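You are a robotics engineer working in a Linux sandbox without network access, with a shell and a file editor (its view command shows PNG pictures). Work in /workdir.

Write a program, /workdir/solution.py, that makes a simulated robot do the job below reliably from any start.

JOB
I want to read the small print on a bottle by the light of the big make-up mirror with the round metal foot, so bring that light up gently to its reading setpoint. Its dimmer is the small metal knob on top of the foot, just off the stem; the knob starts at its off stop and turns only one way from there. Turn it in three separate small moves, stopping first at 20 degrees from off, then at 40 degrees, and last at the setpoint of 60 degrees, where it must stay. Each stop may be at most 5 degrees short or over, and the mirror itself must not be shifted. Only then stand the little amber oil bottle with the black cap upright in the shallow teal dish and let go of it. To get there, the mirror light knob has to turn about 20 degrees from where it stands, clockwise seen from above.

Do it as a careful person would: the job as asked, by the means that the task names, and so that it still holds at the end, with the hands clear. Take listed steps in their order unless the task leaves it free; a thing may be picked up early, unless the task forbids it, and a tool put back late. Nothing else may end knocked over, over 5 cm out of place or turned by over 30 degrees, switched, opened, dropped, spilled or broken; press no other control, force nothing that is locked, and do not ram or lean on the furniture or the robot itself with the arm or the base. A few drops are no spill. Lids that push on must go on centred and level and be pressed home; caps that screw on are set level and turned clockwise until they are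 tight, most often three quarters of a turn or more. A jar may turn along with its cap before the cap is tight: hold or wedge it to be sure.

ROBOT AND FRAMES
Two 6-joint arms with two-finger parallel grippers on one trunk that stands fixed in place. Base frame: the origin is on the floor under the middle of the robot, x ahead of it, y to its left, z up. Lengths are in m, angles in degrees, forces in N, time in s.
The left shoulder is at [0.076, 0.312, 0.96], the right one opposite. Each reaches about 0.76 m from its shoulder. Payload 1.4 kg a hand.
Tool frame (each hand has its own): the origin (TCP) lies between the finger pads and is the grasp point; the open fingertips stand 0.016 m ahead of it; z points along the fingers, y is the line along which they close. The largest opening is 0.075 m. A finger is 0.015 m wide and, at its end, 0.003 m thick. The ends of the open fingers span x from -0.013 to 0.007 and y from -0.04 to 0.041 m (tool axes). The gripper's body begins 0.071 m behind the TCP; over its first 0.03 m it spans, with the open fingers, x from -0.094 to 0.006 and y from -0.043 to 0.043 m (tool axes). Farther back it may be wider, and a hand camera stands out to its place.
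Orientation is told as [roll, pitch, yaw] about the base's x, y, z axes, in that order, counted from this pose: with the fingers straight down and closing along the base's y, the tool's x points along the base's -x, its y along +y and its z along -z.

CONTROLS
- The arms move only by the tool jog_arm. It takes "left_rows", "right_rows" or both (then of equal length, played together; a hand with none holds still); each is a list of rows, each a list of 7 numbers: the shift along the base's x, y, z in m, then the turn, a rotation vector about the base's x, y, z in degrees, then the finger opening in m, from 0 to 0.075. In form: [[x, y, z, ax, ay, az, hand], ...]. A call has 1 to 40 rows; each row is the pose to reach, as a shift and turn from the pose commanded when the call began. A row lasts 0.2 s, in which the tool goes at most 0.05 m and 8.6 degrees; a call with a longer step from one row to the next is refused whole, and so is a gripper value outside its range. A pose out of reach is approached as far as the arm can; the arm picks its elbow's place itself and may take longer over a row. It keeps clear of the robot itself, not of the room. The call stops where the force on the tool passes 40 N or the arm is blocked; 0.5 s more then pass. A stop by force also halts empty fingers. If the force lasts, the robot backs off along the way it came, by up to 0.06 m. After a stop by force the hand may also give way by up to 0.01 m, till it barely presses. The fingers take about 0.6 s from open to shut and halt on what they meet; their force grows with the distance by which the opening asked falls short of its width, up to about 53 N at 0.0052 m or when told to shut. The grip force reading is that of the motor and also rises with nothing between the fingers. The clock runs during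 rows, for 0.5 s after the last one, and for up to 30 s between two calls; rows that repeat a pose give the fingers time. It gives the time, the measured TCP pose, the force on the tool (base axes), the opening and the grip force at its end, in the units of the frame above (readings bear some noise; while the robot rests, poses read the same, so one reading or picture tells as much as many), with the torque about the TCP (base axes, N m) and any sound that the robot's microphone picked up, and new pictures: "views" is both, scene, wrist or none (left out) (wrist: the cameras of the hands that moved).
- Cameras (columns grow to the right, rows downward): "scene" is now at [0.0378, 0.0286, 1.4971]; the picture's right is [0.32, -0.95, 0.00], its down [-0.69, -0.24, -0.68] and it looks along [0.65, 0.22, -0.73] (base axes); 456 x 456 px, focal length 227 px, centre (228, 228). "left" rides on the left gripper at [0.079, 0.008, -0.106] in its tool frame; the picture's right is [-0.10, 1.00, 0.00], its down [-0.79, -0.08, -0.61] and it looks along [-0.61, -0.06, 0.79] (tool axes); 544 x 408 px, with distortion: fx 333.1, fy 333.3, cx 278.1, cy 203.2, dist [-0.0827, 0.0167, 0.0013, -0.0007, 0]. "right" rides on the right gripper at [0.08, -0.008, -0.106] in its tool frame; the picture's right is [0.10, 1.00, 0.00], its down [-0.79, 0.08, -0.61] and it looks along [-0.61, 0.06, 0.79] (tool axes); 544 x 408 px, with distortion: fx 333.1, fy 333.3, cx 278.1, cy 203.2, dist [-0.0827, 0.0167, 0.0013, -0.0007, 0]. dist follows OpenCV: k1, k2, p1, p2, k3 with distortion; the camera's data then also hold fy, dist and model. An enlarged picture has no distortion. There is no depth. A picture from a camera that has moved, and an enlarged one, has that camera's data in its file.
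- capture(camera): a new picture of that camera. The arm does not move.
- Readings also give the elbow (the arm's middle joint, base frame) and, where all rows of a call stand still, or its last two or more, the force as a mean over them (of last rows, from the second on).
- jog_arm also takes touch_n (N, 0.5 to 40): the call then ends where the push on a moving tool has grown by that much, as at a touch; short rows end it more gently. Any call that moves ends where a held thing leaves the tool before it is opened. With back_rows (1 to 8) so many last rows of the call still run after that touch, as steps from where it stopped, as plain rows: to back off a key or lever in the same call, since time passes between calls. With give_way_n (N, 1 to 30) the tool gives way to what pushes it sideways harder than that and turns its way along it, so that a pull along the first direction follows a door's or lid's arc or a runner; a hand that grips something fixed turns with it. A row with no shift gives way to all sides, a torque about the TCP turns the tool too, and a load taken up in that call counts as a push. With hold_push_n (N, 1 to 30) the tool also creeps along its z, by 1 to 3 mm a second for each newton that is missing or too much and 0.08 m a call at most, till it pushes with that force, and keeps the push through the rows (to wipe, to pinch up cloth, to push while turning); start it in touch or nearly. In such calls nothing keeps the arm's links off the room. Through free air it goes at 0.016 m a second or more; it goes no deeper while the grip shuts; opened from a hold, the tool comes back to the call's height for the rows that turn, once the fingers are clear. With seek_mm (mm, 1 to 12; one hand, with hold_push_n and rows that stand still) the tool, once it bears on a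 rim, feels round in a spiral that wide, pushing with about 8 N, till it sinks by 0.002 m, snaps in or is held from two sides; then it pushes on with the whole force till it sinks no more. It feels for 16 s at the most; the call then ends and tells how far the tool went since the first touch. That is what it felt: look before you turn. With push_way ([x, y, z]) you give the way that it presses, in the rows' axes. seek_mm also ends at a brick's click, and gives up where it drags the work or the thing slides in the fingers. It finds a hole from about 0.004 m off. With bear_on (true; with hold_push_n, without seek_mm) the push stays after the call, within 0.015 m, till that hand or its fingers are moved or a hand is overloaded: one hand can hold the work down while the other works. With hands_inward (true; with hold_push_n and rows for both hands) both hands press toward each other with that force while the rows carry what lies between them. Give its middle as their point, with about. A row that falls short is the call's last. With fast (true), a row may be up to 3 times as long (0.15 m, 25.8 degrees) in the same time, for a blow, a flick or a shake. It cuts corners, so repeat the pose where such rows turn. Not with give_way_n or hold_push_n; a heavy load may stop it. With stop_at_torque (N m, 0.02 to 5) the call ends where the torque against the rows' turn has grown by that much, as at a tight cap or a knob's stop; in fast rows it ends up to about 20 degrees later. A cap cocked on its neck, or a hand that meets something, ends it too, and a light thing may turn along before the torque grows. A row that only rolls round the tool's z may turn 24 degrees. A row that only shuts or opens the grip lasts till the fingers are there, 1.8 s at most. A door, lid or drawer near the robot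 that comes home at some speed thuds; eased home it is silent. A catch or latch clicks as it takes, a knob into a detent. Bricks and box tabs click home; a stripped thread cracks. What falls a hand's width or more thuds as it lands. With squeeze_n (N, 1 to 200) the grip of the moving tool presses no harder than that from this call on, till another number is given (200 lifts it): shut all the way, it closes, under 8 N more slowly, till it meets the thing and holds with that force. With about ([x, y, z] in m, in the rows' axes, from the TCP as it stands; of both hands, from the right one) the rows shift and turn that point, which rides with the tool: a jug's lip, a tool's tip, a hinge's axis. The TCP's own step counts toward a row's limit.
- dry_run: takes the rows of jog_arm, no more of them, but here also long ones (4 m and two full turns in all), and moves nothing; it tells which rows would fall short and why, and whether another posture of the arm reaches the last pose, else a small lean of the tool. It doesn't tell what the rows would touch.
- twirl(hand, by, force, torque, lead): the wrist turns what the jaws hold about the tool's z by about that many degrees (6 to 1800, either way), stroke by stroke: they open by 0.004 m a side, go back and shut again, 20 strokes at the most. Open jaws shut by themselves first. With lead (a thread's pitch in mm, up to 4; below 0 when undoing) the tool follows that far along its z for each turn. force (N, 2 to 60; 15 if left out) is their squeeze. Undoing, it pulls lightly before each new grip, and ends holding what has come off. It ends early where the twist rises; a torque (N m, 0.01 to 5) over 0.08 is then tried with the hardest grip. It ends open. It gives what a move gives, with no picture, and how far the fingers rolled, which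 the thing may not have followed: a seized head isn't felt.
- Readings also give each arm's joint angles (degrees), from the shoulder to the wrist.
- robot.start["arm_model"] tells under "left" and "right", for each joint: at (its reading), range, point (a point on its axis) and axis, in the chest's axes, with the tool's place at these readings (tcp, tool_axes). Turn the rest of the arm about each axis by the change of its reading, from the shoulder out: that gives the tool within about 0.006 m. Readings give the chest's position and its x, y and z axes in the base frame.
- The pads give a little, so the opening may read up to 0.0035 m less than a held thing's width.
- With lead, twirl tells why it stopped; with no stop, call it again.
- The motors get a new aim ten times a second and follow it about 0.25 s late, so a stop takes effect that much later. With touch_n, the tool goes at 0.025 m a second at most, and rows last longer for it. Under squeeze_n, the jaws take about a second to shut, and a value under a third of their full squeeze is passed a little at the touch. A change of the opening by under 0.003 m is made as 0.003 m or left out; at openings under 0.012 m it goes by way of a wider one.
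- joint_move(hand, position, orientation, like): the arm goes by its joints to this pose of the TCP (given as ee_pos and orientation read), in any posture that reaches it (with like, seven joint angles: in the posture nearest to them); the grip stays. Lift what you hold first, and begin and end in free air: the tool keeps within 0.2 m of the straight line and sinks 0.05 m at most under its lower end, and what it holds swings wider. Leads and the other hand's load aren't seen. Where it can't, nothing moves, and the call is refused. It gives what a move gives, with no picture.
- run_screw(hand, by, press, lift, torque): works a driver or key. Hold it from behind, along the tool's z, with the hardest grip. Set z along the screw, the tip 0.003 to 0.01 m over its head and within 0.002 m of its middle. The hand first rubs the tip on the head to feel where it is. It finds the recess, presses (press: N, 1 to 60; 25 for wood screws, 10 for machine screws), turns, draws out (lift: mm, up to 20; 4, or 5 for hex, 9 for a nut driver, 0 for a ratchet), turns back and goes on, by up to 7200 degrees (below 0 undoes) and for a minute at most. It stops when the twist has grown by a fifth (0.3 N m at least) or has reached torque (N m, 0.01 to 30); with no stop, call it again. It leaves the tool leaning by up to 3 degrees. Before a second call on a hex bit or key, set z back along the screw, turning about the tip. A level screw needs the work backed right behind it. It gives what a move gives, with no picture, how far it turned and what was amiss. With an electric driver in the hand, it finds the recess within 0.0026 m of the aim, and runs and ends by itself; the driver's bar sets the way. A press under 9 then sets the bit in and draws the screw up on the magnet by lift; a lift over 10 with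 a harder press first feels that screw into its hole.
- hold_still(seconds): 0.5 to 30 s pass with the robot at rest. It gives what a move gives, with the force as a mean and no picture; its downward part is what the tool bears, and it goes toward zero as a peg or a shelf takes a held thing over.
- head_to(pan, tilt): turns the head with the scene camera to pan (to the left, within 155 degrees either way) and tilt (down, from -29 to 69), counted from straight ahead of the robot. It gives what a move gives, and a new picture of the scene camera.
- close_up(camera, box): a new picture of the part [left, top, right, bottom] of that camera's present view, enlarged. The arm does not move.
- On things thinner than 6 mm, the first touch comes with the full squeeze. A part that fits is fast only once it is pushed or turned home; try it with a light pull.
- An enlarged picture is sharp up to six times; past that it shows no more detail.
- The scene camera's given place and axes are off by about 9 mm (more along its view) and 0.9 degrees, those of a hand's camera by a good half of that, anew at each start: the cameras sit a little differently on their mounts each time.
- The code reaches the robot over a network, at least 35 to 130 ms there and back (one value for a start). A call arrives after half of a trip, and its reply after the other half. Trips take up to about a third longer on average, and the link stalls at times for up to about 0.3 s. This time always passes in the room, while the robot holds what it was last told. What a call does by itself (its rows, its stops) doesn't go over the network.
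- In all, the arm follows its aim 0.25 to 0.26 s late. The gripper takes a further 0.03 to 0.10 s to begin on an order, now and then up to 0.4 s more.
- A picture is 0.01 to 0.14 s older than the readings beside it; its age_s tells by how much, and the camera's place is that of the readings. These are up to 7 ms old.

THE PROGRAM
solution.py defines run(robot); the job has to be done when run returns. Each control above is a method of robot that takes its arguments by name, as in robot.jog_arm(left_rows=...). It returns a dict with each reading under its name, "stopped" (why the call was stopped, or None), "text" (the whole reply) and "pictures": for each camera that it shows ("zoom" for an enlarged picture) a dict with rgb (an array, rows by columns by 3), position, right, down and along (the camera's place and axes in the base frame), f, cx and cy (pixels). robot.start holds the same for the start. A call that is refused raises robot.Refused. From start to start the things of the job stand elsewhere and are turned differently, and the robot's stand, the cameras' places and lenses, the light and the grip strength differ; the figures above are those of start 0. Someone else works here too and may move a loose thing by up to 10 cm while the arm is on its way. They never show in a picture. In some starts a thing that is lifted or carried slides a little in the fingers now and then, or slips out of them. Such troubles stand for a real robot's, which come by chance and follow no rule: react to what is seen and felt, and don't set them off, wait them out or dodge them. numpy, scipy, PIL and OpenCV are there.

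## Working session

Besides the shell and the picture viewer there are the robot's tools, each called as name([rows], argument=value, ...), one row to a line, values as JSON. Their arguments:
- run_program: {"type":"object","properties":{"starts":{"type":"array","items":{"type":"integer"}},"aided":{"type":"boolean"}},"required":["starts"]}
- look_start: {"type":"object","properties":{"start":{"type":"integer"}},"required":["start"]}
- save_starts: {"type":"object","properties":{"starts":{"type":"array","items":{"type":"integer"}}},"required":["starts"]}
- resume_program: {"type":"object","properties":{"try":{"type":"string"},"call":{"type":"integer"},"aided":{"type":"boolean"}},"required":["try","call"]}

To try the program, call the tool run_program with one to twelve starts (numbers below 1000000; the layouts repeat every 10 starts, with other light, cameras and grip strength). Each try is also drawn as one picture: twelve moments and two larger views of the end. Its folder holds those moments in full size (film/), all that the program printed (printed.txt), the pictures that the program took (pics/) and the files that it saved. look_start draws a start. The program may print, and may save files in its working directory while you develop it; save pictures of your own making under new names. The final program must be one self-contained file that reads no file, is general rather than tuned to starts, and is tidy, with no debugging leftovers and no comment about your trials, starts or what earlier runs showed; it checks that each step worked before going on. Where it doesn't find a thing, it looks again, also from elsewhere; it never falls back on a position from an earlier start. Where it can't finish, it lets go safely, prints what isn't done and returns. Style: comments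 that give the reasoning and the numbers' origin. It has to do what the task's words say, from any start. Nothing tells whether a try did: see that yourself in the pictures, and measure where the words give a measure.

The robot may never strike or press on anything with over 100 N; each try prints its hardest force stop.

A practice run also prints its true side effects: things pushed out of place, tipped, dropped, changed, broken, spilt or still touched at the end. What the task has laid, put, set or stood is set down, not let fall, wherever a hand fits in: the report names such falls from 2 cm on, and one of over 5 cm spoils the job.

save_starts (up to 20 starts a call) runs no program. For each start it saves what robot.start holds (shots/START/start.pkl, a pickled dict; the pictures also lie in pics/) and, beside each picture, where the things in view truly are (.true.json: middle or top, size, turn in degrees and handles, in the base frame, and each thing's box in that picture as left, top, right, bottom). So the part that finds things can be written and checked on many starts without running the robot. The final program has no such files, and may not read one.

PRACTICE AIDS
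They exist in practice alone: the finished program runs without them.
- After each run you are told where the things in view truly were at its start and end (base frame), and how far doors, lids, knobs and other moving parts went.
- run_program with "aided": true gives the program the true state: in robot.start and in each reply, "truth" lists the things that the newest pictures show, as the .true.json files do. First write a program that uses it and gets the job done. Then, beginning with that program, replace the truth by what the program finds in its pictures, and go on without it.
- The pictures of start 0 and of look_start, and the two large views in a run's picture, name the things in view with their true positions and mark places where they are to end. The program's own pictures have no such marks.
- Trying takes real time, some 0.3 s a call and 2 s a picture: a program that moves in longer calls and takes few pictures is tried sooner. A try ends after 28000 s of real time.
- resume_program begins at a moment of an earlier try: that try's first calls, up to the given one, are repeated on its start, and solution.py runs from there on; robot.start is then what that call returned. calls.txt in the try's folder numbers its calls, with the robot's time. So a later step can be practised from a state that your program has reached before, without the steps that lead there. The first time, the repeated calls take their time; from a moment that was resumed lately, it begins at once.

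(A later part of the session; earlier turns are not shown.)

```bash
cd /workdir && ls runs | tail -15 && grep -v -i "fit\b" runs/013_start1002/log.txt | cut -c1-220 | tail -70
```

```text
012_start126
012_start137
012_start149
012_start150
012_start52
013_start1000
013_start1001
013_start1002
013_start1003
013_start1004
013_start1005
013_start1006
013_start1007
013_start1008
013_start1009
      settle [ 0.8  0.9 -7.8] [0.4 2.5 2.9]
      settle [-1.5  0.7 -4.1] [-0.2  1.9  8.3]
      settle [-0.2  0.5  1. ] [ 0.9  1.3 11.3]
   bottle s 0.68 turn [ 0.2  0.9 -0. ] shift [-1.   0.2 -0.7]
      origin [0.6164 0.0848 0.9064] TRUE None
  >> jog_arm stopped in row 6 (left hand): the held thing left the tool; the commanded pose is now the measured one []
NOT DONE stopped in row 6 (left hand): the held thing left the tool; the commanded pose is now the measured one []
      down 0.0 23.8
      down -4.0 23.8
      down -7.9 23.7
      down -11.7 23.5
      down -15.4 23.2
   dish 0.99
   likely [0.73 0.42 0.34]
   confirm Bottle [0.609 0.076 0.9  ] 0.79
scene [0.6777 0.2297 0.904 ] [0.6089 0.0758 0.9   ]
   bottle s 0.83 turn [-0.1 -0.2  0. ] shift [8.7 2.1 5.8]
      origin [0.6175 0.0779 0.9058] TRUE None
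      settle [ 1.4 -1.3  9.7] [ 0.9 -1.6  0. ]
      settle [ 0.1 -0.8  0.6] [-0.1 -0.7 -6.8]
   bottle s 0.80 turn [ 0.1 -0.7 -0. ] shift [1.  5.  2.4]
      origin [0.6185 0.0829 0.9082] TRUE None
      settle [-0.5 -1.6  5.1] [-0.2  0.2  0. ]
      settle [-0.5 -0.1  3.3] [ 0.2  1.3 -3.5]
      settle [0.  0.2 3.5] [ 0.5  1.4 -5.8]
      settle [1.2 0.2 0.2] [ 0.5  1.3 -8.2]
   bottle s 0.64 turn [-0.5  0.5 -0. ] shift [-2.2  2.5 -1.7]
      origin [0.6163 0.0854 0.9065] TRUE None
      settle [ 4.  -1.4  0.8] [ 3.3 -0.4 -7.6]
      settle [ 0.6 -1.5 -9.6] [ 0.5  0.6 -8.1]
      settle [ -1.3  -0.6 -10.6] [ 0.   1.6 -1.4]
      settle [ 1.1  0.3 -0.1] [1.  2.1 6. ]
   bottle s 0.67 turn [ 0.5  0.3 -0. ] shift [0.1 0.1 0. ]
      origin [0.6164 0.0855 0.9065] TRUE None
      settle [ -2.6  -0.2 -16. ] [0.1 0.4 0. ]
      settle [-0.3  0.   4.1] [ 1.9  0.6 11.2]
      settle [-0.3  0.   4. ] [2.1 0.5 8.3]
      settle [ 0.7 -0.   4. ] [2.4 0.5 5.5]
      settle [-0.7 -0.  -0.7] [1.9 0.6 2.7]
   bottle s 0.66 turn [ 0.6  0.  -0. ] shift [0.4 1.5 0.1]
      foot [29.6 -1.9 24.7] [29.6 -1.  24.4] 0.0314
      settle [ 0.8 -1.7  1.3] [ 2.7 -0.1  0. ]
   bottle s 0.70 turn [ 0.7  0.7 -0. ] shift [-0.2  0.9 -1.9]
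      foot [29.6 -1.  24.4] [29.5 -0.9 24.8] 0.0314
   dish 0.50
      dish [0.7041 0.2432 0.904 ] [0.6784 0.2279 0.9437]
NOT DONE None [('left hand out of reach, approached as far as the arm can', 'row 4 (row 4: the arm is stretched; short by 0.008 m and 0.0 degrees)')]
      settle [-5.8 -3.8  1.1] [-5.8 -3.8  1.1]
NOT DONE None [('left hand out of reach, approached as far as the arm can', 'row 1 (row 1: the arm is stretched; short by 0.003 m and 0.0 degrees)')]
   bottle s 0.65 turn [ 1.2  0.6 -0. ] shift [-0.7  1.2 -1.3]
      foot [29.5 -0.9 24.8] [29.7 -1.  24.6] 0.0314
   dish 0.53
      dish [0.7069 0.2424 0.904 ] [0.6982 0.2404 0.943 ]
      down 0.0 36.5
      down 5.7 26.8
      down 17.0 11.5
      down 16.4 8.1
      down 15.6 4.9
      down 11.8 4.7
      down 8.0 4.5
      down 4.2 4.3
      down 0.3 4.2
      down -3.7 4.2
      down -7.3 3.8
      down -10.9 3.4
      down -14.9 3.4
   dish 0.77
   likely [0.64 0.45 0.35]
   confirm Bottle [0.698 0.229 0.9  ] 0.76
scene [0.677  0.2296 0.904 ] [0.6982 0.2293 0.9   ]
```

```bash
cd /workdir && cat runs/013_start1002/printed.txt | cut -c1-250 | tail -20; grep -n "" runs/013_start1002/log.txt | sed -n '/scene \[/,$p' | grep -v "settle" | cut -c1-200 | head -90; ls runs/013_start1002
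```

```text
The knob has stopped at 19.9 degrees.
The knob has stopped at 39.7 degrees.
The knob has stopped at 60.1 degrees.
Starting over with the bottle: the arm was stopped (stopped in row 7 (left hand): the held thing left the tool; the commanded pose is now the measured one).
Starting over with the bottle: the dish is too far for this grip.
Starting over with the bottle: the dish is too far for this grip.
Starting over with the bottle: the arm was stopped (stopped in row 6 (left hand): the held thing left the tool; the commanded pose is now the measured one).
The bottle stands in the dish.
103:scene [0.678 0.23  0.904] [0.5915 0.0778 0.9   ]
104:   bottle s 0.84 turn [ 1.7 -1.9 -0. ] shift [8.9 1.7 5.7]
105:      origin [0.6005 0.0795 0.9057] TRUE None
108:   bottle s 0.80 turn [-0.5 -0.3 -0. ] shift [-0.2  5.   1.7]
109:      origin [0.6002 0.0846 0.9074] TRUE None
112:   bottle s 0.65 turn [ 0.   0.9 -0. ] shift [-2.3  2.6 -2.5]
113:      origin [0.598  0.0872 0.9049] TRUE None
114:  >> jog_arm stopped in row 7 (left hand): the held thing left the tool; the commanded pose is now the measured one []
115:NOT DONE stopped in row 7 (left hand): the held thing left the tool; the commanded pose is now the measured one []
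116:      down 0.0 24.3
117:      down -3.9 24.2
118:      down -7.8 24.1
119:      down -11.5 23.8
120:      down -15.5 23.7
121:   dish 0.98
122:   likely [0.77 0.35 0.35]
123:   confirm Bottle [0.591 0.078 0.9  ] 0.80
124:scene [0.678 0.23  0.904] [0.5911 0.0777 0.9   ]
125:   bottle s 0.83 turn [ 0.3 -0.6 -0. ] shift [8.4 1.7 6. ]
126:      origin [0.5996 0.0794 0.906 ] TRUE None
129:   bottle s 0.80 turn [-0.4 -1.  -0. ] shift [1.3 4.4 2.7]
130:      origin [0.6009 0.0838 0.9087] TRUE None
133:   bottle s 0.68 turn [-0. -0. -0.] shift [-1.8  2.5 -0.8]
134:      origin [0.5991 0.0863 0.9078] TRUE None
136:   bottle s 0.65 turn [0.2 1.8 0. ] shift [-2.6 -0.4 -2.8]
137:      foot [32.4  1.1 23.9] [31.8 -0.6 22.7] 0.0309
139:   bottle s 0.68 turn [-0.4  0.3  0. ] shift [ 0.4 -0.3 -1.2]
140:      foot [31.8 -0.6 22.7] [31.8 -0.4 23.7] 0.0309
141:   dish 0.40
145:   bottle s 0.66 turn [-0.9  2.9  0. ] shift [-3.7  0.8 -5.3]
146:      foot [31.8 -0.4 23.7] [31.5 -0.2 22.4] 0.0309
147:      down 12.4 38.4
148:      down 8.7 38.1
149:      down 8.7 34.1
150:      down 9.5 29.3
151:      down 10.0 24.8
152:      down 9.5 21.3
153:      down 11.2 15.6
154:      down 10.9 11.9
155:      down 9.5 9.3
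156:      down 7.8 7.0
157:      down 8.2 2.6
158:      down 4.8 1.9
159:      down 0.7 2.0
160:      down -3.0 1.7
161:      down -6.9 1.6
162:      down -10.6 1.3
163:      down -14.4 1.0
164:   dish 0.99
165:   likely [0.74 0.34 0.34]
166:   confirm Bottle [0.6   0.077 0.9  ] 0.79
167:scene [0.678  0.2294 0.904 ] [0.5998 0.0767 0.9   ]
168:   bottle s 0.83 turn [-0.1  1.2  0. ] shift [7.7 2.  5.3]
169:      origin [0.6075 0.0787 0.9053] TRUE None
172:   bottle s 0.81 turn [-0.  -0.5 -0. ] shift [1.2 4.5 2. ]
173:      origin [0.6087 0.0832 0.9073] TRUE None
178:   bottle s 0.66 turn [-0.3 -0.5 -0. ] shift [-1.7  2.3  0.3]
179:      origin [0.607  0.0855 0.9076] TRUE None
181:   bottle s 0.69 turn [-0.5 -1.4  0. ] shift [ 0.3 -2.   3.5]
182:      foot [27.5  1.2 20.3] [27.3  0.  19.9] 0.0311
184:   bottle s 0.71 turn [-0.9 -1.   0. ] shift [ 1.2 -0.9  2.2]
185:      foot [27.3  0.  19.9] [27.   0.1 20.4] 0.0311
186:   dish 0.43
190:   bottle s 0.70 turn [-1.  -1.6  0. ] shift [ 0.2 -1.1  3.9]
191:      foot [27.   0.1 20.4] [27.2  0.1 19.6] 0.0311
192:      down 11.8 37.8
193:      down 9.2 36.4
194:      down 9.6 32.0
195:      down 8.8 28.8
196:      down 8.7 24.9
197:      down 8.8 20.8
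198:      down 12.1 13.5
199:      down 9.9 11.7
200:      down 9.4 8.2
201:      down 9.0 4.6
202:      down 7.8 1.8
203:      down 4.2 1.4
204:      down 0.5 1.1
205:      down -3.1 0.6
206:      down -7.1 0.6
207:      down -10.9 0.4
208:      down -14.5 0.0
209:   dish 0.99
210:   likely [0.72 0.43 0.35]
211:   confirm Bottle [0.609 0.075 0.9  ] 0.80
212:scene [0.678  0.2294 0.904 ] [0.6093 0.0755 0.9   ]
213:   bottle s 0.84 turn [0.4 0.8 0. ] shift [8.5 1.9 6. ]
214:      origin [0.6177 0.0774 0.906 ] TRUE None
217:   bottle s 0.79 turn [ 0.1 -1.4 -0. ] shift [1.9 4.2 4.2]
218:      origin [0.6197 0.0816 0.9102] TRUE None
calls.txt
film
film.png
fit00.jpg
fit01.jpg
fit02.jpg
fit03.jpg
fit04.jpg
fit05.jpg
fit06.jpg
fit07.jpg
fit08.jpg
fit09.jpg
fit10.jpg
fit11.jpg
fit12.jpg
fit13.jpg
fit14.jpg
fit15.jpg
fit16.jpg
fit17.jpg
fit18.jpg
fit19.jpg
fit20.jpg
fit21.jpg
fit22.jpg
fit23.jpg
fit24.jpg
fit25.jpg
fit26.jpg
fit27.jpg
fit28.jpg
fit29.jpg
fit30.jpg
fit31.jpg
fit32.jpg
fit33.jpg
fit34.jpg
fit35.jpg
fit36.jpg
fit37.jpg
fit38.jpg
fit39.jpg
fit40.jpg
fit41.jpg
fit42.jpg
fit43.jpg
fit44.jpg
fit45.jpg
fit46.jpg
fit47.jpg
fit48.jpg
fit49.jpg
fit50.jpg
fit51.jpg
fit52.jpg
fit53.jpg
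fit54.jpg
log.txt
pics
printed.txt
rec.pkl
solution.py
```

```bash
cd /workdir && cat src/b_arm.py src/b_find.py
```

```text
# ------------------------------------------------------------------ the arm

MOVING_JOINTS = [0, 1, 3, 4, 5, 6]  # the third of the seven readings is a fixed joint
OPEN = 0.075
# The point of a fingertip that is outermost in the hand camera, in the tool frame. It lies
# TIP_OUTSIDE beyond the pad's face. Measured in pictures at several openings.
TIP = np.array([0.006, 0.0, 0.015])
TIP_OUTSIDE = 0.00175
# Cross-sections of a finger at its tip, its knee and its root: (z, least x, greatest x, thickness).
FINGER = [(0.016, -0.007, 0.007, 0.0035), (-0.013, -0.029, 0.007, 0.0085), (-0.062, -0.062, 0.007, 0.027)]


class Hand:
    """One arm with its camera. Poses that go in and out are true ones, as far as they are known.

    The hand is truly turned against its reading by skew (tool axes, about the camera), and the
    camera truly sits at mount in the tool frame. Both are learnt from pictures.
    """

    def __init__(self, robot, side):
        self.robot, self.side = robot, side
        self.reply = robot.start
        self.aim = self.read_pose()
        self.opening = min(OPEN, self.width)
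        self.skew = np.eye(3)

        position, axes = self.aim
        self.whole = View(robot.start["pictures"][side])
        self.given_mount = (self.whole.eye - position) @ axes
        self.mount = self.given_mount.copy()
        self.camera_axes = axes.T @ self.whole.axes

        model = robot.start["arm_model"][side]
        chest, chest_axes = np.array(robot.start["chest position"]), np.array(robot.start["chest axes"])
        self.model_angles = np.array(model["at"])[MOVING_JOINTS]
        self.joint_points = chest + np.array(model["point"])[MOVING_JOINTS] @ chest_axes
        self.joint_axes = np.array(model["axis"])[MOVING_JOINTS] @ chest_axes
        self.joint_axes /= np.linalg.norm(self.joint_axes, axis=1, keepdims=True)
        self.model_pose = self.aim
        self.limits = np.array(model["range"])[MOVING_JOINTS]
        self.limits[2, 0] = 15.0  # the elbow is straight at 14 degrees
        self.shoulder = self.joint_points[0]

    # readings

    @property
    def width(self):
        return self.reply[self.side + "_gripper_width"]

    def read_pose(self):
        angles = self.reply[self.side + "_orientation"]
        return (np.array(self.reply[self.side + "_ee_pos"]),
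                Rotation.from_euler("xyz", angles, degrees=True).as_matrix() @ TOOL_DOWN)

    def pose(self):
        position, axes = self.read_pose()
        return position + axes @ (self.mount - self.skew @ self.mount), axes @ self.skew

    def as_read(self, position, axes):
        read_axes = axes @ self.skew.T
        return position + (axes - read_axes) @ self.mount, read_axes

    # kinematics, in poses as read

    def forward(self, angles):
        """TCP, tool axes and Jacobian (with 0.3 m to the radian) at these joint angles."""
        axes, shift, ways, points = np.eye(3), np.zeros(3), [], []
        for way, point, angle in zip(self.joint_axes, self.joint_points, angles - self.model_angles):
            ways.append(axes @ way)
            points.append(axes @ point + shift)
            axes = axes @ turn(way * angle)
            shift = points[-1] - axes @ point
        tcp = axes @ self.model_pose[0] + shift
        jacobian = np.vstack([np.cross(ways, tcp - np.array(points)).T, 0.3 * np.array(ways).T])
        return tcp, axes @ self.model_pose[1], jacobian

    def inverse(self, position, axes):
        """Joint angles for a pose, near the present ones, and by how much they miss it."""
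        angles = np.array(self.reply[self.side + "_joint angles"])[MOVING_JOINTS]
        for _ in range(60):
            tcp, reached, jacobian = self.forward(angles)
            miss = np.r_[position - tcp, 0.3 * np.radians(turn_between(reached, axes))]
            if np.linalg.norm(miss) < 2e-5:
                break
            step = np.degrees(np.linalg.solve(jacobian.T @ jacobian + 1e-5 * np.eye(6), jacobian.T @ miss))
            angles = np.clip(angles + step / max(1, np.abs(step).max() / 15), *self.limits.T)
        return angles, np.linalg.norm(miss)

    def reaches(self, position, axes, spare=4.0):
        """Whether the pose can be taken with every joint spare degrees from its ends."""
        angles, miss = self.inverse(*self.as_read(position, axes))
        return miss < 5e-4 and np.abs(angles[:, None] - self.limits).min() > spare

    def elbow_at(self, position, axes):
        """The elbow's reading in a pose, or 0 where it is out of reach."""
        return self.inverse(*self.as_read(position, axes))[0][2] if self.reaches(position, axes) else 0.0

    def easiest(self, poses):
        """The first of these poses that leaves the elbow well bent, or else the one that bends it most."""
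        return max(poses, key=lambda pose: min(self.elbow_at(*pose), 40))

    # moves

    def play(self, poses, **options):
        """Runs through poses as read and returns whether they were within reach.

        Raises Lost if the arm meets something or loses what it holds.
        """
        rows = [[*map(float, position - self.aim[0]), *map(float, turn_between(self.aim[1], axes)), self.opening]
                for position, axes in poses]
        self.reply = self.robot.jog_arm(**{self.side + "_rows": rows}, **options)
        done = not self.reply["stopped"] and not any("out of reach" in key for key in self.reply)
        if not done: log("NOT DONE", self.reply["stopped"], [(k, v) for k, v in self.reply.items() if "reach" in k])  #DEV
        # A call that ends early leaves the arm's aim where the arm is.
        self.aim = poses[-1] if done else self.read_pose()
        if self.reply["stopped"]:
            raise Lost(f"the arm was stopped ({self.reply['stopped']})")
        return done

    def straight_to(self, position, axes, step, rest=2):
        """Rows from the present aim to a pose as read: step long, 5 degrees at most, then rest rows still."""
        shift, swing = position - self.aim[0], turn_between(self.aim[1], axes)
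        count = int(np.clip(np.ceil(max(np.linalg.norm(shift) / step, np.linalg.norm(swing) / 5)), 1, 40 - rest))
        return [(self.aim[0] + t * shift, turn(t * swing) @ self.aim[1])
                for t in [*np.linspace(0, 1, count + 1)[1:], *[1.0] * rest]]

    def move(self, position, axes, step=0.025):
        self.play(self.straight_to(*self.as_read(position, axes), step))

    def nudge(self, shift, step):
        self.play(self.straight_to(self.aim[0] + shift, self.aim[1], step))

    def settle(self, position, axes, within, tries=14):
        """Goes to a pose and works off what friction leaves over. Returns whether it got there.

        within is the miss allowed forward, sideways and upward. The joints stick and slip by some
        tenths of a degree at random, so the aim is moved on by a part of the miss till it fits.
        """
        goal, goal_axes = self.as_read(position, axes)
        ways = turn(azimuth_of(np.cross(axes[:, 1], UP)) * UP)
        if np.linalg.norm(goal - self.read_pose()[0]) > 0.008:
            sag = (self.aim[0] - self.read_pose()[0]) * [1, 1, 0]  # the wrist's droop stays; the rest is friction
            self.play(self.straight_to(goal + sag, goal_axes, 0.008))
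        for _ in range(tries):
            miss = goal - self.read_pose()[0]
            log("      settle", (-miss @ ways * 1000).round(1), ((self.aim[0] - goal) @ ways * 1000).round(1))  #DEV
            if (np.abs(miss @ ways) < within).all():
                return True
            lead = self.aim[0] - goal + 0.7 * miss
            lead *= min(1, 0.014 / np.linalg.norm(lead))  # friction never takes more; beyond it something is in the way
            if not self.play(self.straight_to(goal + lead, goal_axes, 0.008)):
                break
        return False

    def set_fingers(self, opening, **options):
        self.opening = opening
        self.play([self.aim] * 4, **options)

    # the camera

    def place(self, view):
        """Gives a picture of this camera its true pose."""
        position, axes = self.pose()
        view.eye, view.axes = position + axes @ self.mount, axes @ self.camera_axes
        return view

    def look(self, point, half_width):
        view = self.place(enlarged(self.robot, self.side, self.place(self.whole), point, half_width))
        position, axes = self.pose()
        parts = [[(x, y, z) for x in (-0.094, 0.018) for y in (-0.06, 0.06) for z in (-0.071, -0.075)]]  # the palm
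        for side in (-1, 1):
            rings = [[(x0, side * self.width / 2, z), (x1, side * self.width / 2, z),
                      (x1, side * (self.width / 2 + thickness), z)] for z, x0, x1, thickness in FINGER]
            parts += [rings[0] + rings[1], rings[1] + rings[2]]
        for corners in parts:
            pixels = view.project(position + np.array(corners) @ axes.T)
            cv2.fillConvexPoly(view.clear, cv2.convexHull(np.round(pixels).astype(np.int32)), 0)
        return view

    def adopt(self, view, thing):
        """Takes over a fitted camera pose: its turn as the hand's skew, its shift as the thing's place."""
        position, axes = self.pose()
        thing.origin = thing.origin + position + axes @ self.mount - view.eye
        self.skew = self.read_pose()[1].T @ view.axes @ self.camera_axes.T

    def find_mount(self):
        """Learns where the camera sits from the two fingertips, seen against something bright."""
        position, axes = self.pose()
        tips = [TIP + [0, side * (self.width / 2 + TIP_OUTSIDE), 0] for side in (-1, 1)]
        view = self.look(position + axes @ TIP, self.width / 2 + 0.022)
        pixels = [fingertip(view, view.project(position + axes @ tip)) for tip in tips]
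        if pixels[0] is None or pixels[1] is None:
            return False
        rays = view.ray(pixels) @ axes
        depths = np.linalg.lstsq(np.c_[-rays[0], rays[1]], tips[1] - tips[0], rcond=None)[0]
        mount = TIP - depths @ rays / 2
        slack = np.linalg.norm(depths[1] * rays[1] - depths[0] * rays[0] - (tips[1] - tips[0]))
        log("mount", ((mount - self.given_mount) * 1000).round(1), round(slack * 1000, 2))  #DEV
        # The mount is off by about 5 mm and half a degree; more means a wrong corner was taken.
        if slack > 0.003 or np.linalg.norm(mount - self.given_mount) > 0.025:
            return False
        self.mount = mount
        return True


def fingertip(view, guess):
    """Top pixel of the black finger that comes up from below near guess, or None."""
    half, fine = int(0.11 * view.f), 4  # the mount's error moves a tip by under 0.11 rad
    corner = np.maximum(guess.astype(int) - half, 0)
    patch = view.rgb[corner[1]:corner[1] + 2 * half, corner[0]:corner[0] + 2 * half].mean(2).astype(np.float32)
    patch = cv2.resize(cv2.GaussianBlur(patch, (0, 0), 0.7), None, fx=fine, fy=fine, interpolation=cv2.INTER_CUBIC)
    dark, bright = np.percentile(patch[-3 * fine:], 10), np.median(patch[:half * fine // 2])
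    _, labels = cv2.connectedComponents((patch < 0.6 * dark + 0.4 * bright).astype(np.uint8))
    entering = labels[-1][labels[-1] > 0]
    if bright < 2 * dark or not len(entering):
        return None
    rows, columns = np.nonzero(labels == np.bincount(entering).argmax())
    if rows.min() == 0:
        return None
    top = rows < rows.min() + 0.0025 * view.f * fine
    return corner + np.array([columns[top].mean() + 0.5, rows.min()]) / fine - 0.5


# ------------------------------------------------------------------ finding things on the counter

SEARCHED = ((0.25, 0.90), (-0.25, 0.70))  # x and y within the left hand's reach; the wall mirror's images lie beyond
DISH_RADIUS, DISH_RIM, DISH_FLOOR = 0.057, 0.018, 0.004


class RoundThing:
    """A thing with the shape of a turned part, standing with the foot of its axis at origin.

    circles are (radius, height, 0 for the near side or 180 for the far one, half of the arc seen),
    flanks are (lower radius, lower height, upper radius, upper height). A close-up of it is aimed
    at the height middle and spans half_view to both sides. least_strength lies between the edge
    strength of a true fit and that of the best false one.
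    """

    circles, flanks, middle, half_view, least_strength = [], [], 0.0, 0.0, 0.0

    def __init__(self, origin):
        self.origin = origin

    @property
    def centre(self):
        return self.origin + self.middle * UP

    def body_edges(self, eye):
        toward, distance = azimuth_of(eye - self.origin), np.linalg.norm((eye - self.origin)[:2])
        edges = [arc(self.origin + z * UP, r, toward + side, span, 12 + int(400 * r))
                 for r, z, side, span in self.circles]
        for side in (-1, 1):
            for r0, z0, r1, z1 in self.flanks:
                out = heading(toward + side * np.degrees(np.arccos(r0 / distance)))
                edges.append(line(self.origin + r0 * out + z0 * UP, self.origin + r1 * out + z1 * UP,
                                  4 + int(280 * (z1 - z0))))
        return joined(edges)


def counter_grid(step, z, area=SEARCHED):
    x, y = np.meshgrid(np.arange(*area[0], step), np.arange(*area[1], step), indexing="ij")
    return np.dstack([x, y, np.full_like(x, z)])


def likely_places(view, kind, count):
    """The places on the counter where a thing of this kind would best explain the picture's edges."""
    points, tangents = (part[::2] for part in kind(np.zeros(3)).body_edges(np.array([0.5, 0.0, 0.5])))
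    grid = counter_grid(0.003, COUNTER_Z)
    scores = np.zeros(grid.shape[:2], np.float32)
    for row, places in enumerate(grid):
        toward = np.arctan2(view.eye[1] - places[:, 1], view.eye[0] - places[:, 0])
        facing = Rotation.from_rotvec(toward[:, None] * UP).as_matrix().transpose(0, 2, 1)
        scores[row] = view.edge_strength(*view.normals(places[:, None] + points @ facing, tangents @ facing), 1.2).mean(1)
    peaks = scores == cv2.dilate(scores, np.ones((21, 21)))  # each the best within 3 cm
    log("   likely", np.sort(scores[peaks])[::-1][:count].round(2))  #DEV
    return grid[peaks][np.argsort(-scores[peaks])[:count]]


def confirm_place(view, thing):
    """Fits a thing to a close-up of the scene camera and corrects its place. Returns the edge strength."""
    fitted = copy.copy(view)
    strength = fit_body(fitted, thing.body_edges(view.eye), thing.centre, reach=1.5, rolls=(0,), nearer=(0,))
    thing.origin = view.at_height(fitted.project(thing.centre), thing.centre[2]) - thing.middle * UP
    return strength


def find_dish(view, area=SEARCHED):
    """Middle of the dish's floor, as the place where a disc of its size best covers teal, or None."""
    step = 0.002
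    grid = counter_grid(step, COUNTER_Z + DISH_RIM, area)
    pixels = view.project(grid)
    seen = view.holds(pixels)
    if not seen.any():
        return None
    colours = np.log(sample(view.rgb.astype(np.float32), pixels) + 8)
    grey = colours.mean(2)
    colours -= np.median(colours[seen & (grey >= np.median(grey[seen]))], axis=0)  # the counter is white
    red, green, blue = colours.transpose(2, 0, 1)
    # Against the counter the glaze has 15 to 40 % less red than green, and as much blue as green.
    teal = seen & (green - red > 0.09) & (np.abs(blue - green) < 0.6 * (green - red))
    radii = np.hypot(*np.mgrid[-45:46, -45:46]) * step
    disc, ring = radii < DISH_RADIUS, (radii > DISH_RADIUS + 0.004) & (radii < 0.085)
    scores = cv2.filter2D(teal.astype(np.float32), -1, disc / disc.sum() - ring / ring.sum(), borderType=cv2.BORDER_CONSTANT)
    log("   dish %.2f" % scores.max())  #DEV
    if scores.max() < 0.3:  # from near by, the bottle and the picture's edge may cut off more than half
        return None
    return np.r_[grid[scores > scores.max() - 0.02].mean(0)[:2], COUNTER_Z + DISH_FLOOR]


def scene_views(robot):
    """The scene camera's whole view and a close-up of the counter: all of it, then its left and right parts."""
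    for pan, tilt, x, y, half_width in ((18, 44, 0.56, 0.22, 0.45), (36, 40, 0.62, 0.45, 0.33), (-2, 48, 0.52, 0.0, 0.33)):
        whole = View(robot.head_to(pan=pan, tilt=tilt)["pictures"]["scene"])
        yield whole, enlarged(robot, "scene", whole, np.array([x, y, COUNTER_Z]), half_width)


def look_for(robot, kind):
    """A thing of this kind, found by the scene camera and confirmed in a close-up, or None."""
    for whole, overview in scene_views(robot):
        for place in likely_places(overview, kind, 3):
            thing = kind(place)
            strength = confirm_place(enlarged(robot, "scene", whole, thing.centre, thing.half_view), thing)
            log("   confirm", kind.__name__, thing.origin.round(3), "%.2f" % strength)  #DEV
            if strength > kind.least_strength:
                return thing
    return None


def look_for_dish(robot):
    for _, overview in scene_views(robot):
        dish = find_dish(overview)
        if dish is not None:
            return dish
    return None


def park(hand, place=0):
    """Takes the hand over the folded cloth at the left, where it hides nothing from the scene camera."""
    position, axes = hand.pose()
    if position[2] < 0.99:  # first above the bottle's height; the wrist only gets there with the fingers slanted
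        hand.move(np.r_[position[:2], 1.01], tool_axes(30, azimuth_of(np.cross(axes[:, 1], UP))))
    hand.move(np.array([(0.40, 0.40, 1.06), (0.32, 0.45, 1.04)][place]), tool_axes(30, 10))


def search(hand, name, look):
    """What look() finds. If it finds nothing, the arm may be in the way, so it is tried again from elsewhere."""
    for place in (0, 1):
        park(hand, place)
        found = look()
        if found is not None:
            return found
    raise Unfinished(name + " is nowhere to be seen")
```

View /workdir/runs/013_start1002/film.png

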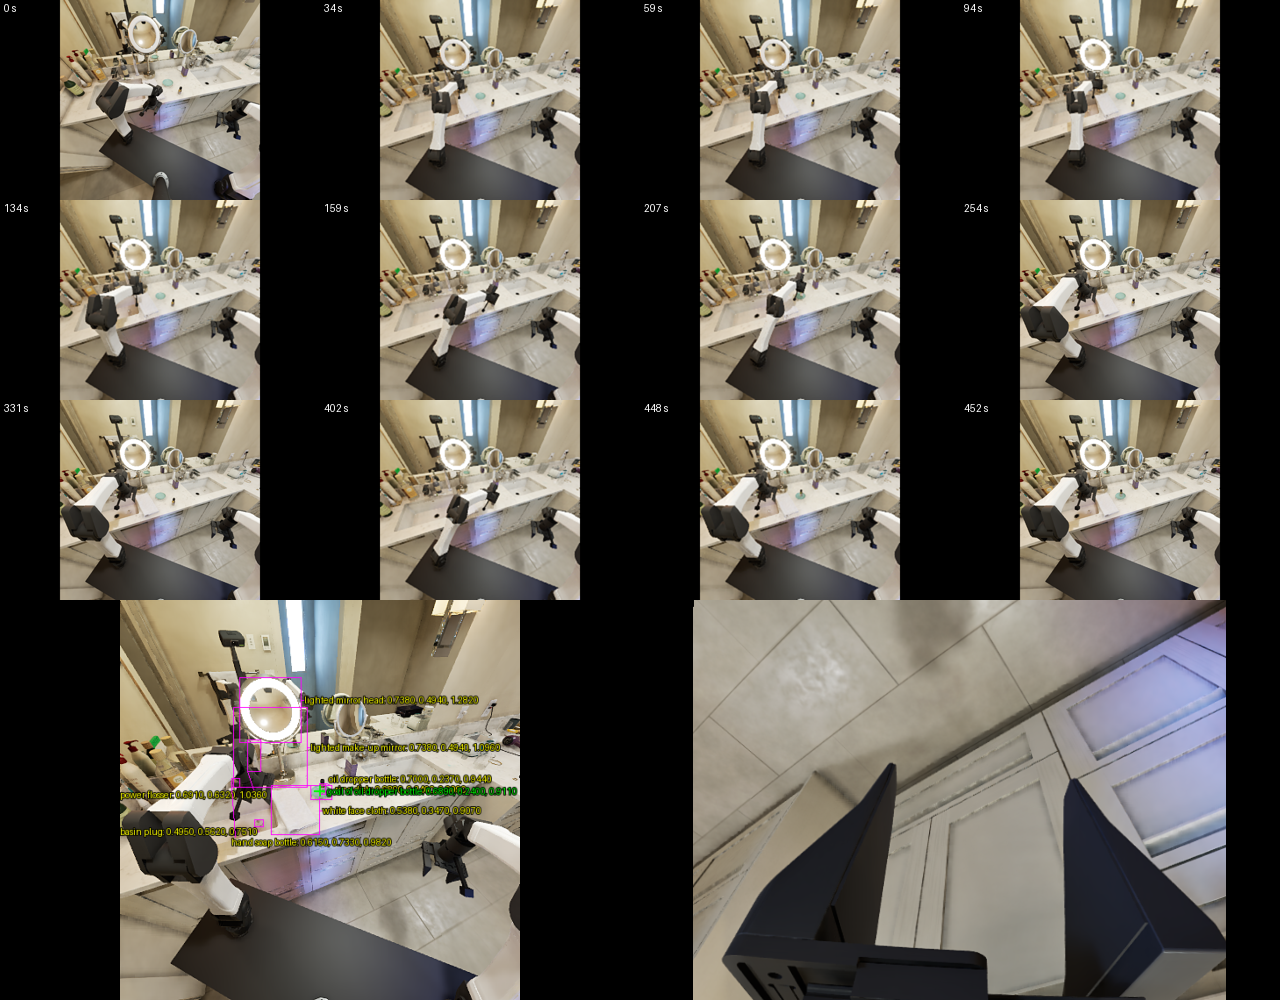

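```bash
cd /workdir && cat src/a_head.py src/dev.py
```

```text
"""Bring the make-up mirror's dimmer to 20, 40 and 60 degrees, then stand the oil bottle in the teal dish.

The left hand does all the work. Its readings are off by millimetres and degrees, so every
approach is steered by its own camera, which sees the fingertips and the thing in one picture.
Lengths are in m, angles in degrees, and places in the base frame unless said otherwise.
"""
import contextlib
import copy
import itertools

import cv2
import numpy as np
from scipy.ndimage import gaussian_filter1d
from scipy.spatial.transform import Rotation

UP = np.array([0.0, 0.0, 1.0])
TOOL_DOWN = np.diag([-1.0, 1.0, -1.0])  # the tool's axes at orientation [0, 0, 0]
COUNTER_Z = 0.90                        # height of the vanity top


class Unfinished(Exception):
    """A step could not be done or confirmed."""


class Lost(Unfinished):
    """A thing is not where it was thought to be; a new look from farther off may find it."""


# ------------------------------------------------------------------ geometry

def turn(vector):
    """Rotation matrix of a rotation vector in degrees."""
    return cv2.Rodrigues(np.radians(np.asarray(vector, float)))[0]


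def turn_between(start, end):
    """Rotation vector in degrees, in base axes, that leads from one set of axes to another."""
    return Rotation.from_matrix(end @ start.T).as_rotvec(degrees=True)


def heading(azimuth):
    return turn(azimuth * UP)[:, 0]


def azimuth_of(vector):
    return np.degrees(np.arctan2(vector[1], vector[0]))


def wrapped(angle, period=360.0):
    return (angle + period / 2) % period - period / 2


def tool_axes(slant, azimuth):
    """Fingers leaning forward from straight down by slant, toward azimuth, closing horizontally."""
    return turn(azimuth * UP) @ turn([0, -slant, 0]) @ TOOL_DOWN


def arc(centre, radius, middle, half_span, count):
    """Points and tangents along a horizontal arc."""
    a = np.radians(middle + np.linspace(-half_span, half_span, count))
    return (centre + radius * np.c_[np.cos(a), np.sin(a), 0 * a], np.c_[-np.sin(a), np.cos(a), 0 * a])


def line(start, end, count):
    """Points and tangents along a line, keeping off its ends, where other edges meet it."""
    along = end - start
    return (start + np.linspace(0.1, 0.9, count)[:, None] * along,
            np.tile(along / np.linalg.norm(along), (count, 1)))


def joined(edges):
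    return np.vstack([e[0] for e in edges]), np.vstack([e[1] for e in edges])


def moved(edges, pivot, by):
    """Edges turned about a pivot by the rotation vector by[:3], then shifted by by[3:6]."""
    about = turn(by[:3]).T
    return (edges[0] - pivot) @ about + pivot + by[3:6], edges[1] @ about


# ------------------------------------------------------------------ pictures

class View:
    """A picture without distortion and the camera's pose. Pixel centres are at whole numbers."""

    def __init__(self, picture):
        self.rgb = picture["rgb"]
        self.f = picture["f"]
        self.centre = np.array([picture["cx"], picture["cy"]]) - 0.5
        self.eye = np.array(picture["position"], float)
        self.axes = Rotation.from_matrix(np.c_[picture["right"], picture["down"], picture["along"]]).as_matrix()
        self.size = np.array(self.rgb.shape[1::-1])
        self.clear = np.ones(self.rgb.shape[:2], np.float32)  # 0 where the robot's own fingers show
        self._fields = {}

    def project(self, points):
        seen = (points - self.eye) @ self.axes
        return self.f * seen[..., :2] / np.maximum(seen[..., 2:], 1e-3) + self.centre

    def ray(self, pixels):
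        flat = (np.asarray(pixels, float) - self.centre) / self.f
        return np.concatenate([flat, np.ones_like(flat[..., :1])], axis=-1) @ self.axes.T

    def at_height(self, pixels, z):
        rays = self.ray(pixels)
        return self.eye + rays * (z - self.eye[2]) / rays[..., 2:]

    def shifted(self, shift):
        """The same picture with its camera turned so that what is projected moves by shift pixels."""
        view = copy.copy(self)
        view.axes = self.axes @ turn(np.degrees([shift[1], -shift[0], 0]) / self.f)
        return view

    def follow(self, pivot, by):
        """Moves the camera so that things at rest look as if they had been moved that way."""
        about = turn(by[:3])
        self.eye, self.axes = (self.eye - pivot - by[3:6]) @ about + pivot, about.T @ self.axes

    def normals(self, points, tangents):
        """Pixels of edge points and the unit normals of their edges in the picture."""
        pixels = self.project(points)
        along = self.project(points + 1e-4 * tangents) - pixels
        along /= np.linalg.norm(along, axis=-1, keepdims=True) + 1e-12
        return pixels, np.stack([-along[..., 1], along[..., 0]], axis=-1)

    def edge_field(self, blur):
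        """Edge strength (0 to 1) and doubled direction at each pixel.

        Shiny metal may be lighter or darker than what lies behind it, so the sign of an edge is
        dropped. Logarithms make it independent of the light; a step of about 12 % counts half.
        """
        if blur not in self._fields:
            smooth = cv2.GaussianBlur(np.log(self.rgb.astype(np.float32) + 20), (0, 0), blur)
            gx, gy = (cv2.Sobel(smooth, -1, *order) * (blur / 8) for order in ((1, 0), (0, 1)))
            xx, yy, xy = (gx * gx).sum(2), (gy * gy).sum(2), (gx * gy).sum(2)
            clear = cv2.erode(self.clear, np.ones((2 * int(1.5 * blur) + 1,) * 2))
            self._fields[blur] = np.dstack([xx - yy, 2 * xy]) * (clear / (xx + yy + 0.07 ** 2))[..., None]
        return self._fields[blur]

    def edge_strength(self, pixels, normals, blur):
        """How well the picture has an edge with these normals at these pixels, from -1 to 1."""
        return (sample(self.edge_field(blur), pixels) * doubled(normals)).sum(-1)

    def holds(self, pixels):
        return sample(self.clear, pixels) > 0.99


def doubled(normals):
    x, y = normals[..., 0], normals[..., 1]
    return np.stack([x * x - y * y, 2 * x * y], axis=-1)


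def sample(image, pixels):
    """The image's values at any array of pixels; 0 outside it."""
    flat = pixels.reshape(-1, 2).astype(np.float32)
    values = [cv2.remap(image, flat[None, i:i + 30000], None, cv2.INTER_LINEAR)[0]  # OpenCV's limit is 32767
              for i in range(0, len(flat), 30000)]
    return np.concatenate(values).reshape(pixels.shape[:-1] + image.shape[2:])


def enlarged(robot, camera, whole, point, half_width):
    """Close-up that spans half_width to both sides of a point. whole is the camera's present View."""
    depth = (point - whole.eye) @ whole.axes[:, 2]
    # Past six times a close-up gains no detail.
    half = whole.size / 2 * np.clip(2 * whole.f * half_width / depth / whole.size[0], 1 / 6, 1)
    middle = np.clip(whole.project(point) + 0.5, half, whole.size - half)
    box = [float(v) for v in (*(middle - half), *(middle + half))]
    return View(robot.close_up(camera=camera, box=box)["pictures"]["zoom"])


def best_shift(view, points, tangents, reach, blur):
    """Slides edges over the picture by up to reach pixels. Returns the best mean strength and its shift.

    A shift by the whole reach costs a fifth of the strength, so that the nearer of two matches wins.
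    """
    pixels, normals = view.normals(points, tangents)
    step = max(1, int(blur))
    count = int(reach / step)
    field = np.pad(view.edge_field(blur)[::step, ::step], ((2 * count + 1,) * 2,) * 2 + ((0, 0),))
    total = np.zeros((2 * count + 1,) * 2, np.float32)
    near = (np.abs(pixels - view.size / 2) < view.size / 2 + (count - 1) * step).all(1)
    for (x, y), way in zip(np.round(pixels[near] / step).astype(int) + count + 1, doubled(normals[near])):
        window = field[y:y + 2 * count + 1, x:x + 2 * count + 1]
        total += window[..., 0] * np.float32(way[0]) + window[..., 1] * np.float32(way[1])
    away = np.linspace(-1, 1, 2 * count + 1) ** 2
    total *= 1 - 0.2 * (away[:, None] + away)
    y, x = np.unravel_index(total.argmax(), total.shape)
    return total.max() / len(points), (np.array([x, y]) - count) * step


def nearest_edges(view, points, tangents, reach):
    """For each edge point, the pixel of the likeliest edge across it, its normal and a weight."""
    pixels, normals = view.normals(points, tangents)
    offsets = np.linspace(-2.5 * reach, 2.5 * reach, 51)
    strength = view.edge_strength(pixels[:, None] + offsets[:, None] * normals[:, None], normals[:, None], 1.2)
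    strength = np.clip(strength, 0, 0.98)
    # Undoing the saturation finds the steepest place of a strong edge.
    steepness = np.sqrt(strength / (1 - strength))
    best = (steepness * np.exp(-0.5 * (offsets / (1.5 * reach)) ** 2)).argmax(1)
    weights = np.sqrt(strength[np.arange(len(best)), best]) * view.holds(pixels)
    return pixels + offsets[best, None] * normals, normals, weights


def fit_edges(views, model, spread, reaches):
    """Parameters with which model's edges lie on the edges in the views, and the mean strength there.

    model(parameters) gives points, tangents and a mask of those that can be seen. The parameters
    start at 0 and are expected within spread. reaches are the search widths in pixels of the
    successive rounds.
    """
    spread = np.asarray(spread, float)
    x = np.zeros(len(spread))
    for reach in reaches:
        points, tangents, shown = model(x)
        nudged = [model(x + 0.01 * step)[0] for step in np.diag(spread)]
        slopes, misses, weights = [], [], []
        for view in views:
            found, normals, weight = nearest_edges(view, points, tangents, reach)
            here = view.project(points)
            slopes.append(np.array([((view.project(p) - here) * normals).sum(1) for p in nudged]).T / 0.01)
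            misses.append(((found - here) * normals).sum(1))
            weights.append(weight * shown)
        slopes, misses, weights = np.vstack(slopes), np.concatenate(misses), np.concatenate(weights)
        step = np.zeros(len(x))
        for _ in range(6):  # Cauchy weights let reflections and hidden stretches drop out
            w = weights / (reach ** 2 + 4 * (misses - slopes @ step) ** 2)
            step = np.linalg.solve(slopes.T @ (w[:, None] * slopes) + np.eye(len(x)),
                                   slopes.T @ (w * misses) - x / spread)
        x = x + step * spread
    points, tangents, shown = model(x)
    strengths = []
    for view in views:
        pixels, normals = view.normals(points, tangents)
        strengths.append(view.edge_strength(pixels, normals, 1.2)[shown & view.holds(pixels)])
    strengths = np.concatenate(strengths)
    return x, strengths.sum() / max(len(strengths), len(points) / 3)


def fit_body(view, edges, pivot, reach, rolls, nearer, orbits=(0,)):
    """Moves the view's camera till a rigid thing's edges lie on the picture. Returns their mean strength.

    The camera is tried rolled by each of rolls, nearer by each of nearer and gone round the pivot by
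    each of orbits, with its aim off by up to reach degrees. The best few are fitted finely.
    """
    sight = (pivot - view.eye) / np.linalg.norm(pivot - view.eye)
    trials = []
    for roll, step, orbit in itertools.product(rolls, nearer, orbits):
        trial = copy.copy(view)
        trial.follow(pivot, np.r_[roll * sight + orbit * UP, -step * sight])
        strength, shift = best_shift(trial, *edges, np.radians(reach) * view.f, 3.0)
        trials.append((strength, trial.shifted(shift)))
    fits = []
    for _, trial in sorted(trials, key=lambda trial: -trial[0])[:8]:
        x, strength = fit_edges([trial], lambda x: (*moved(edges, pivot, x), np.ones(len(edges[0]), bool)),
                                [2, 2, 2, 0.005, 0.005, 0.005], (7, 5, 4, 3, 2, 1.5))
        trial.follow(pivot, x)
        fits.append((strength, trial.eye, trial.axes))
    strength, view.eye, view.axes = max(fits, key=lambda fit: fit[0])
    return strength


# ---- development only
import pickle
np.set_printoptions(precision=4, suppress=True, linewidth=250)
REC = []; NDRAW = [0]
def log(*a):
    with open('log.txt', 'a') as f: print(*a, file=f)
def hand_state(h): return dict(read=h.read_pose(), skew=h.skew.copy(), mount=h.mount.copy(), width=h.width, cam=h.camera_axes, true=TRUE(h.robot))
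class Spy:
    def __init__(s, r): s._r = r; s.known = {}; s.note(r.start)
    def note(s, rep):
        for t in rep.get('truth', []) if isinstance(rep, dict) else []: s.known[t['name']] = t
    def __getattr__(s, k):
        v = getattr(s._r, k)
        if k in ('start', 'Refused'): return v
        def f(**kw):
            rep = v(**kw); s.note(rep)
            if rep.get('stopped') or 'sound' in rep.get('text', ''): log('  >>', k, rep.get('stopped'), [(a, b) for a, b in rep.items() if 'sound' in a])
            return rep
        return f
def TRUE(robot):
    k = getattr(robot, 'known', {})
    return k.get('mirror light knob', {}).get('now'), k.get('mirror light knob', {}).get('centre')
def tip_rel(hand, mirror):
    p, R = hand.pose(); az = azimuth_of(np.cross(R[:, 1], UP)); d = p + R @ TIP - mirror.knob(0)
    return "tip", np.round([d @ heading(az) * 1000, d @ heading(az + 90) * 1000, d[2] * 1000], 1), "az %.1f" % (az - mirror.yaw), "F", hand.reply['left_wrist_force'], hand.width
def DRAW(views, mirror):
    ims = []
    for v in views:
        im = v.rgb[:, :, ::-1].copy(); P = joined([mirror.body_edges(v.eye)] + ([mirror.knob_edges(v.eye)] if hasattr(mirror, 'yaw') else []))[0]
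        for u, h in zip(v.project(P), ~v.holds(v.project(P))): cv2.circle(im, tuple(np.round(u * 4).astype(int)), 4, (0, 0, 255) if h else (0, 255, 0), -1, cv2.LINE_AA, 2)
        im[cv2.Canny((v.clear * 255).astype(np.uint8), 50, 100) > 0] = (255, 128, 0)
        ims.append(im[::-1, ::-1])
    cv2.imwrite('fit%02d.jpg' % NDRAW[0], np.hstack(ims)); NDRAW[0] += 1
def dump():
    for r in REC: r[1].pop('_fields', None)
    pickle.dump(REC, open('rec.pkl', 'wb'))
SIX = np.array([1000, 1000, 1000, 1, 1, 1.])
```

```bash
cd /workdir && grep -n -i -B3 -A8 "left the tool" runs/013_start1002/calls.txt | cut -c1-260 | head -50; head -5 runs/013_start1002/calls.txt | cut -c1-300; wc -l runs/013_start1002/calls.txt; grep -n -A12 "left the tool" runs/013_start1007/log.txt | cut -c1-200 | head -30
```

```text
1 1.4 s jog_arm
2 3.6 s jog_arm
3 6.2 s jog_arm
4 7.4 s head_to
5 7.5 s close_up
329 runs/013_start1002/calls.txt
118:  >> jog_arm stopped in row 7 (left hand): the held thing left the tool; the commanded pose is now the measured one []
119:NOT DONE stopped in row 7 (left hand): the held thing left the tool; the commanded pose is now the measured one []
120-      down 0.0 29.2
121-      down -3.9 29.1
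122-      down -7.9 29.1
123-      down -11.8 29.0
124-      down -15.8 28.9
125-   dish 1.00
126-   likely [0.7  0.45 0.44]
127-   confirm Bottle [0.378 0.067 0.9  ] 0.67
128-scene [0.4858 0.1338 0.904 ] [0.3778 0.0667 0.9   ]
129-   bottle s 0.75 turn [ 0.  -1.6  0. ] shift [ 1.8 -4.8  6.1]
130-      origin [0.3796 0.0619 0.9061] TRUE None
131-      settle [3.2 1.3 2.9] [2.7 0.1 0. ]
```

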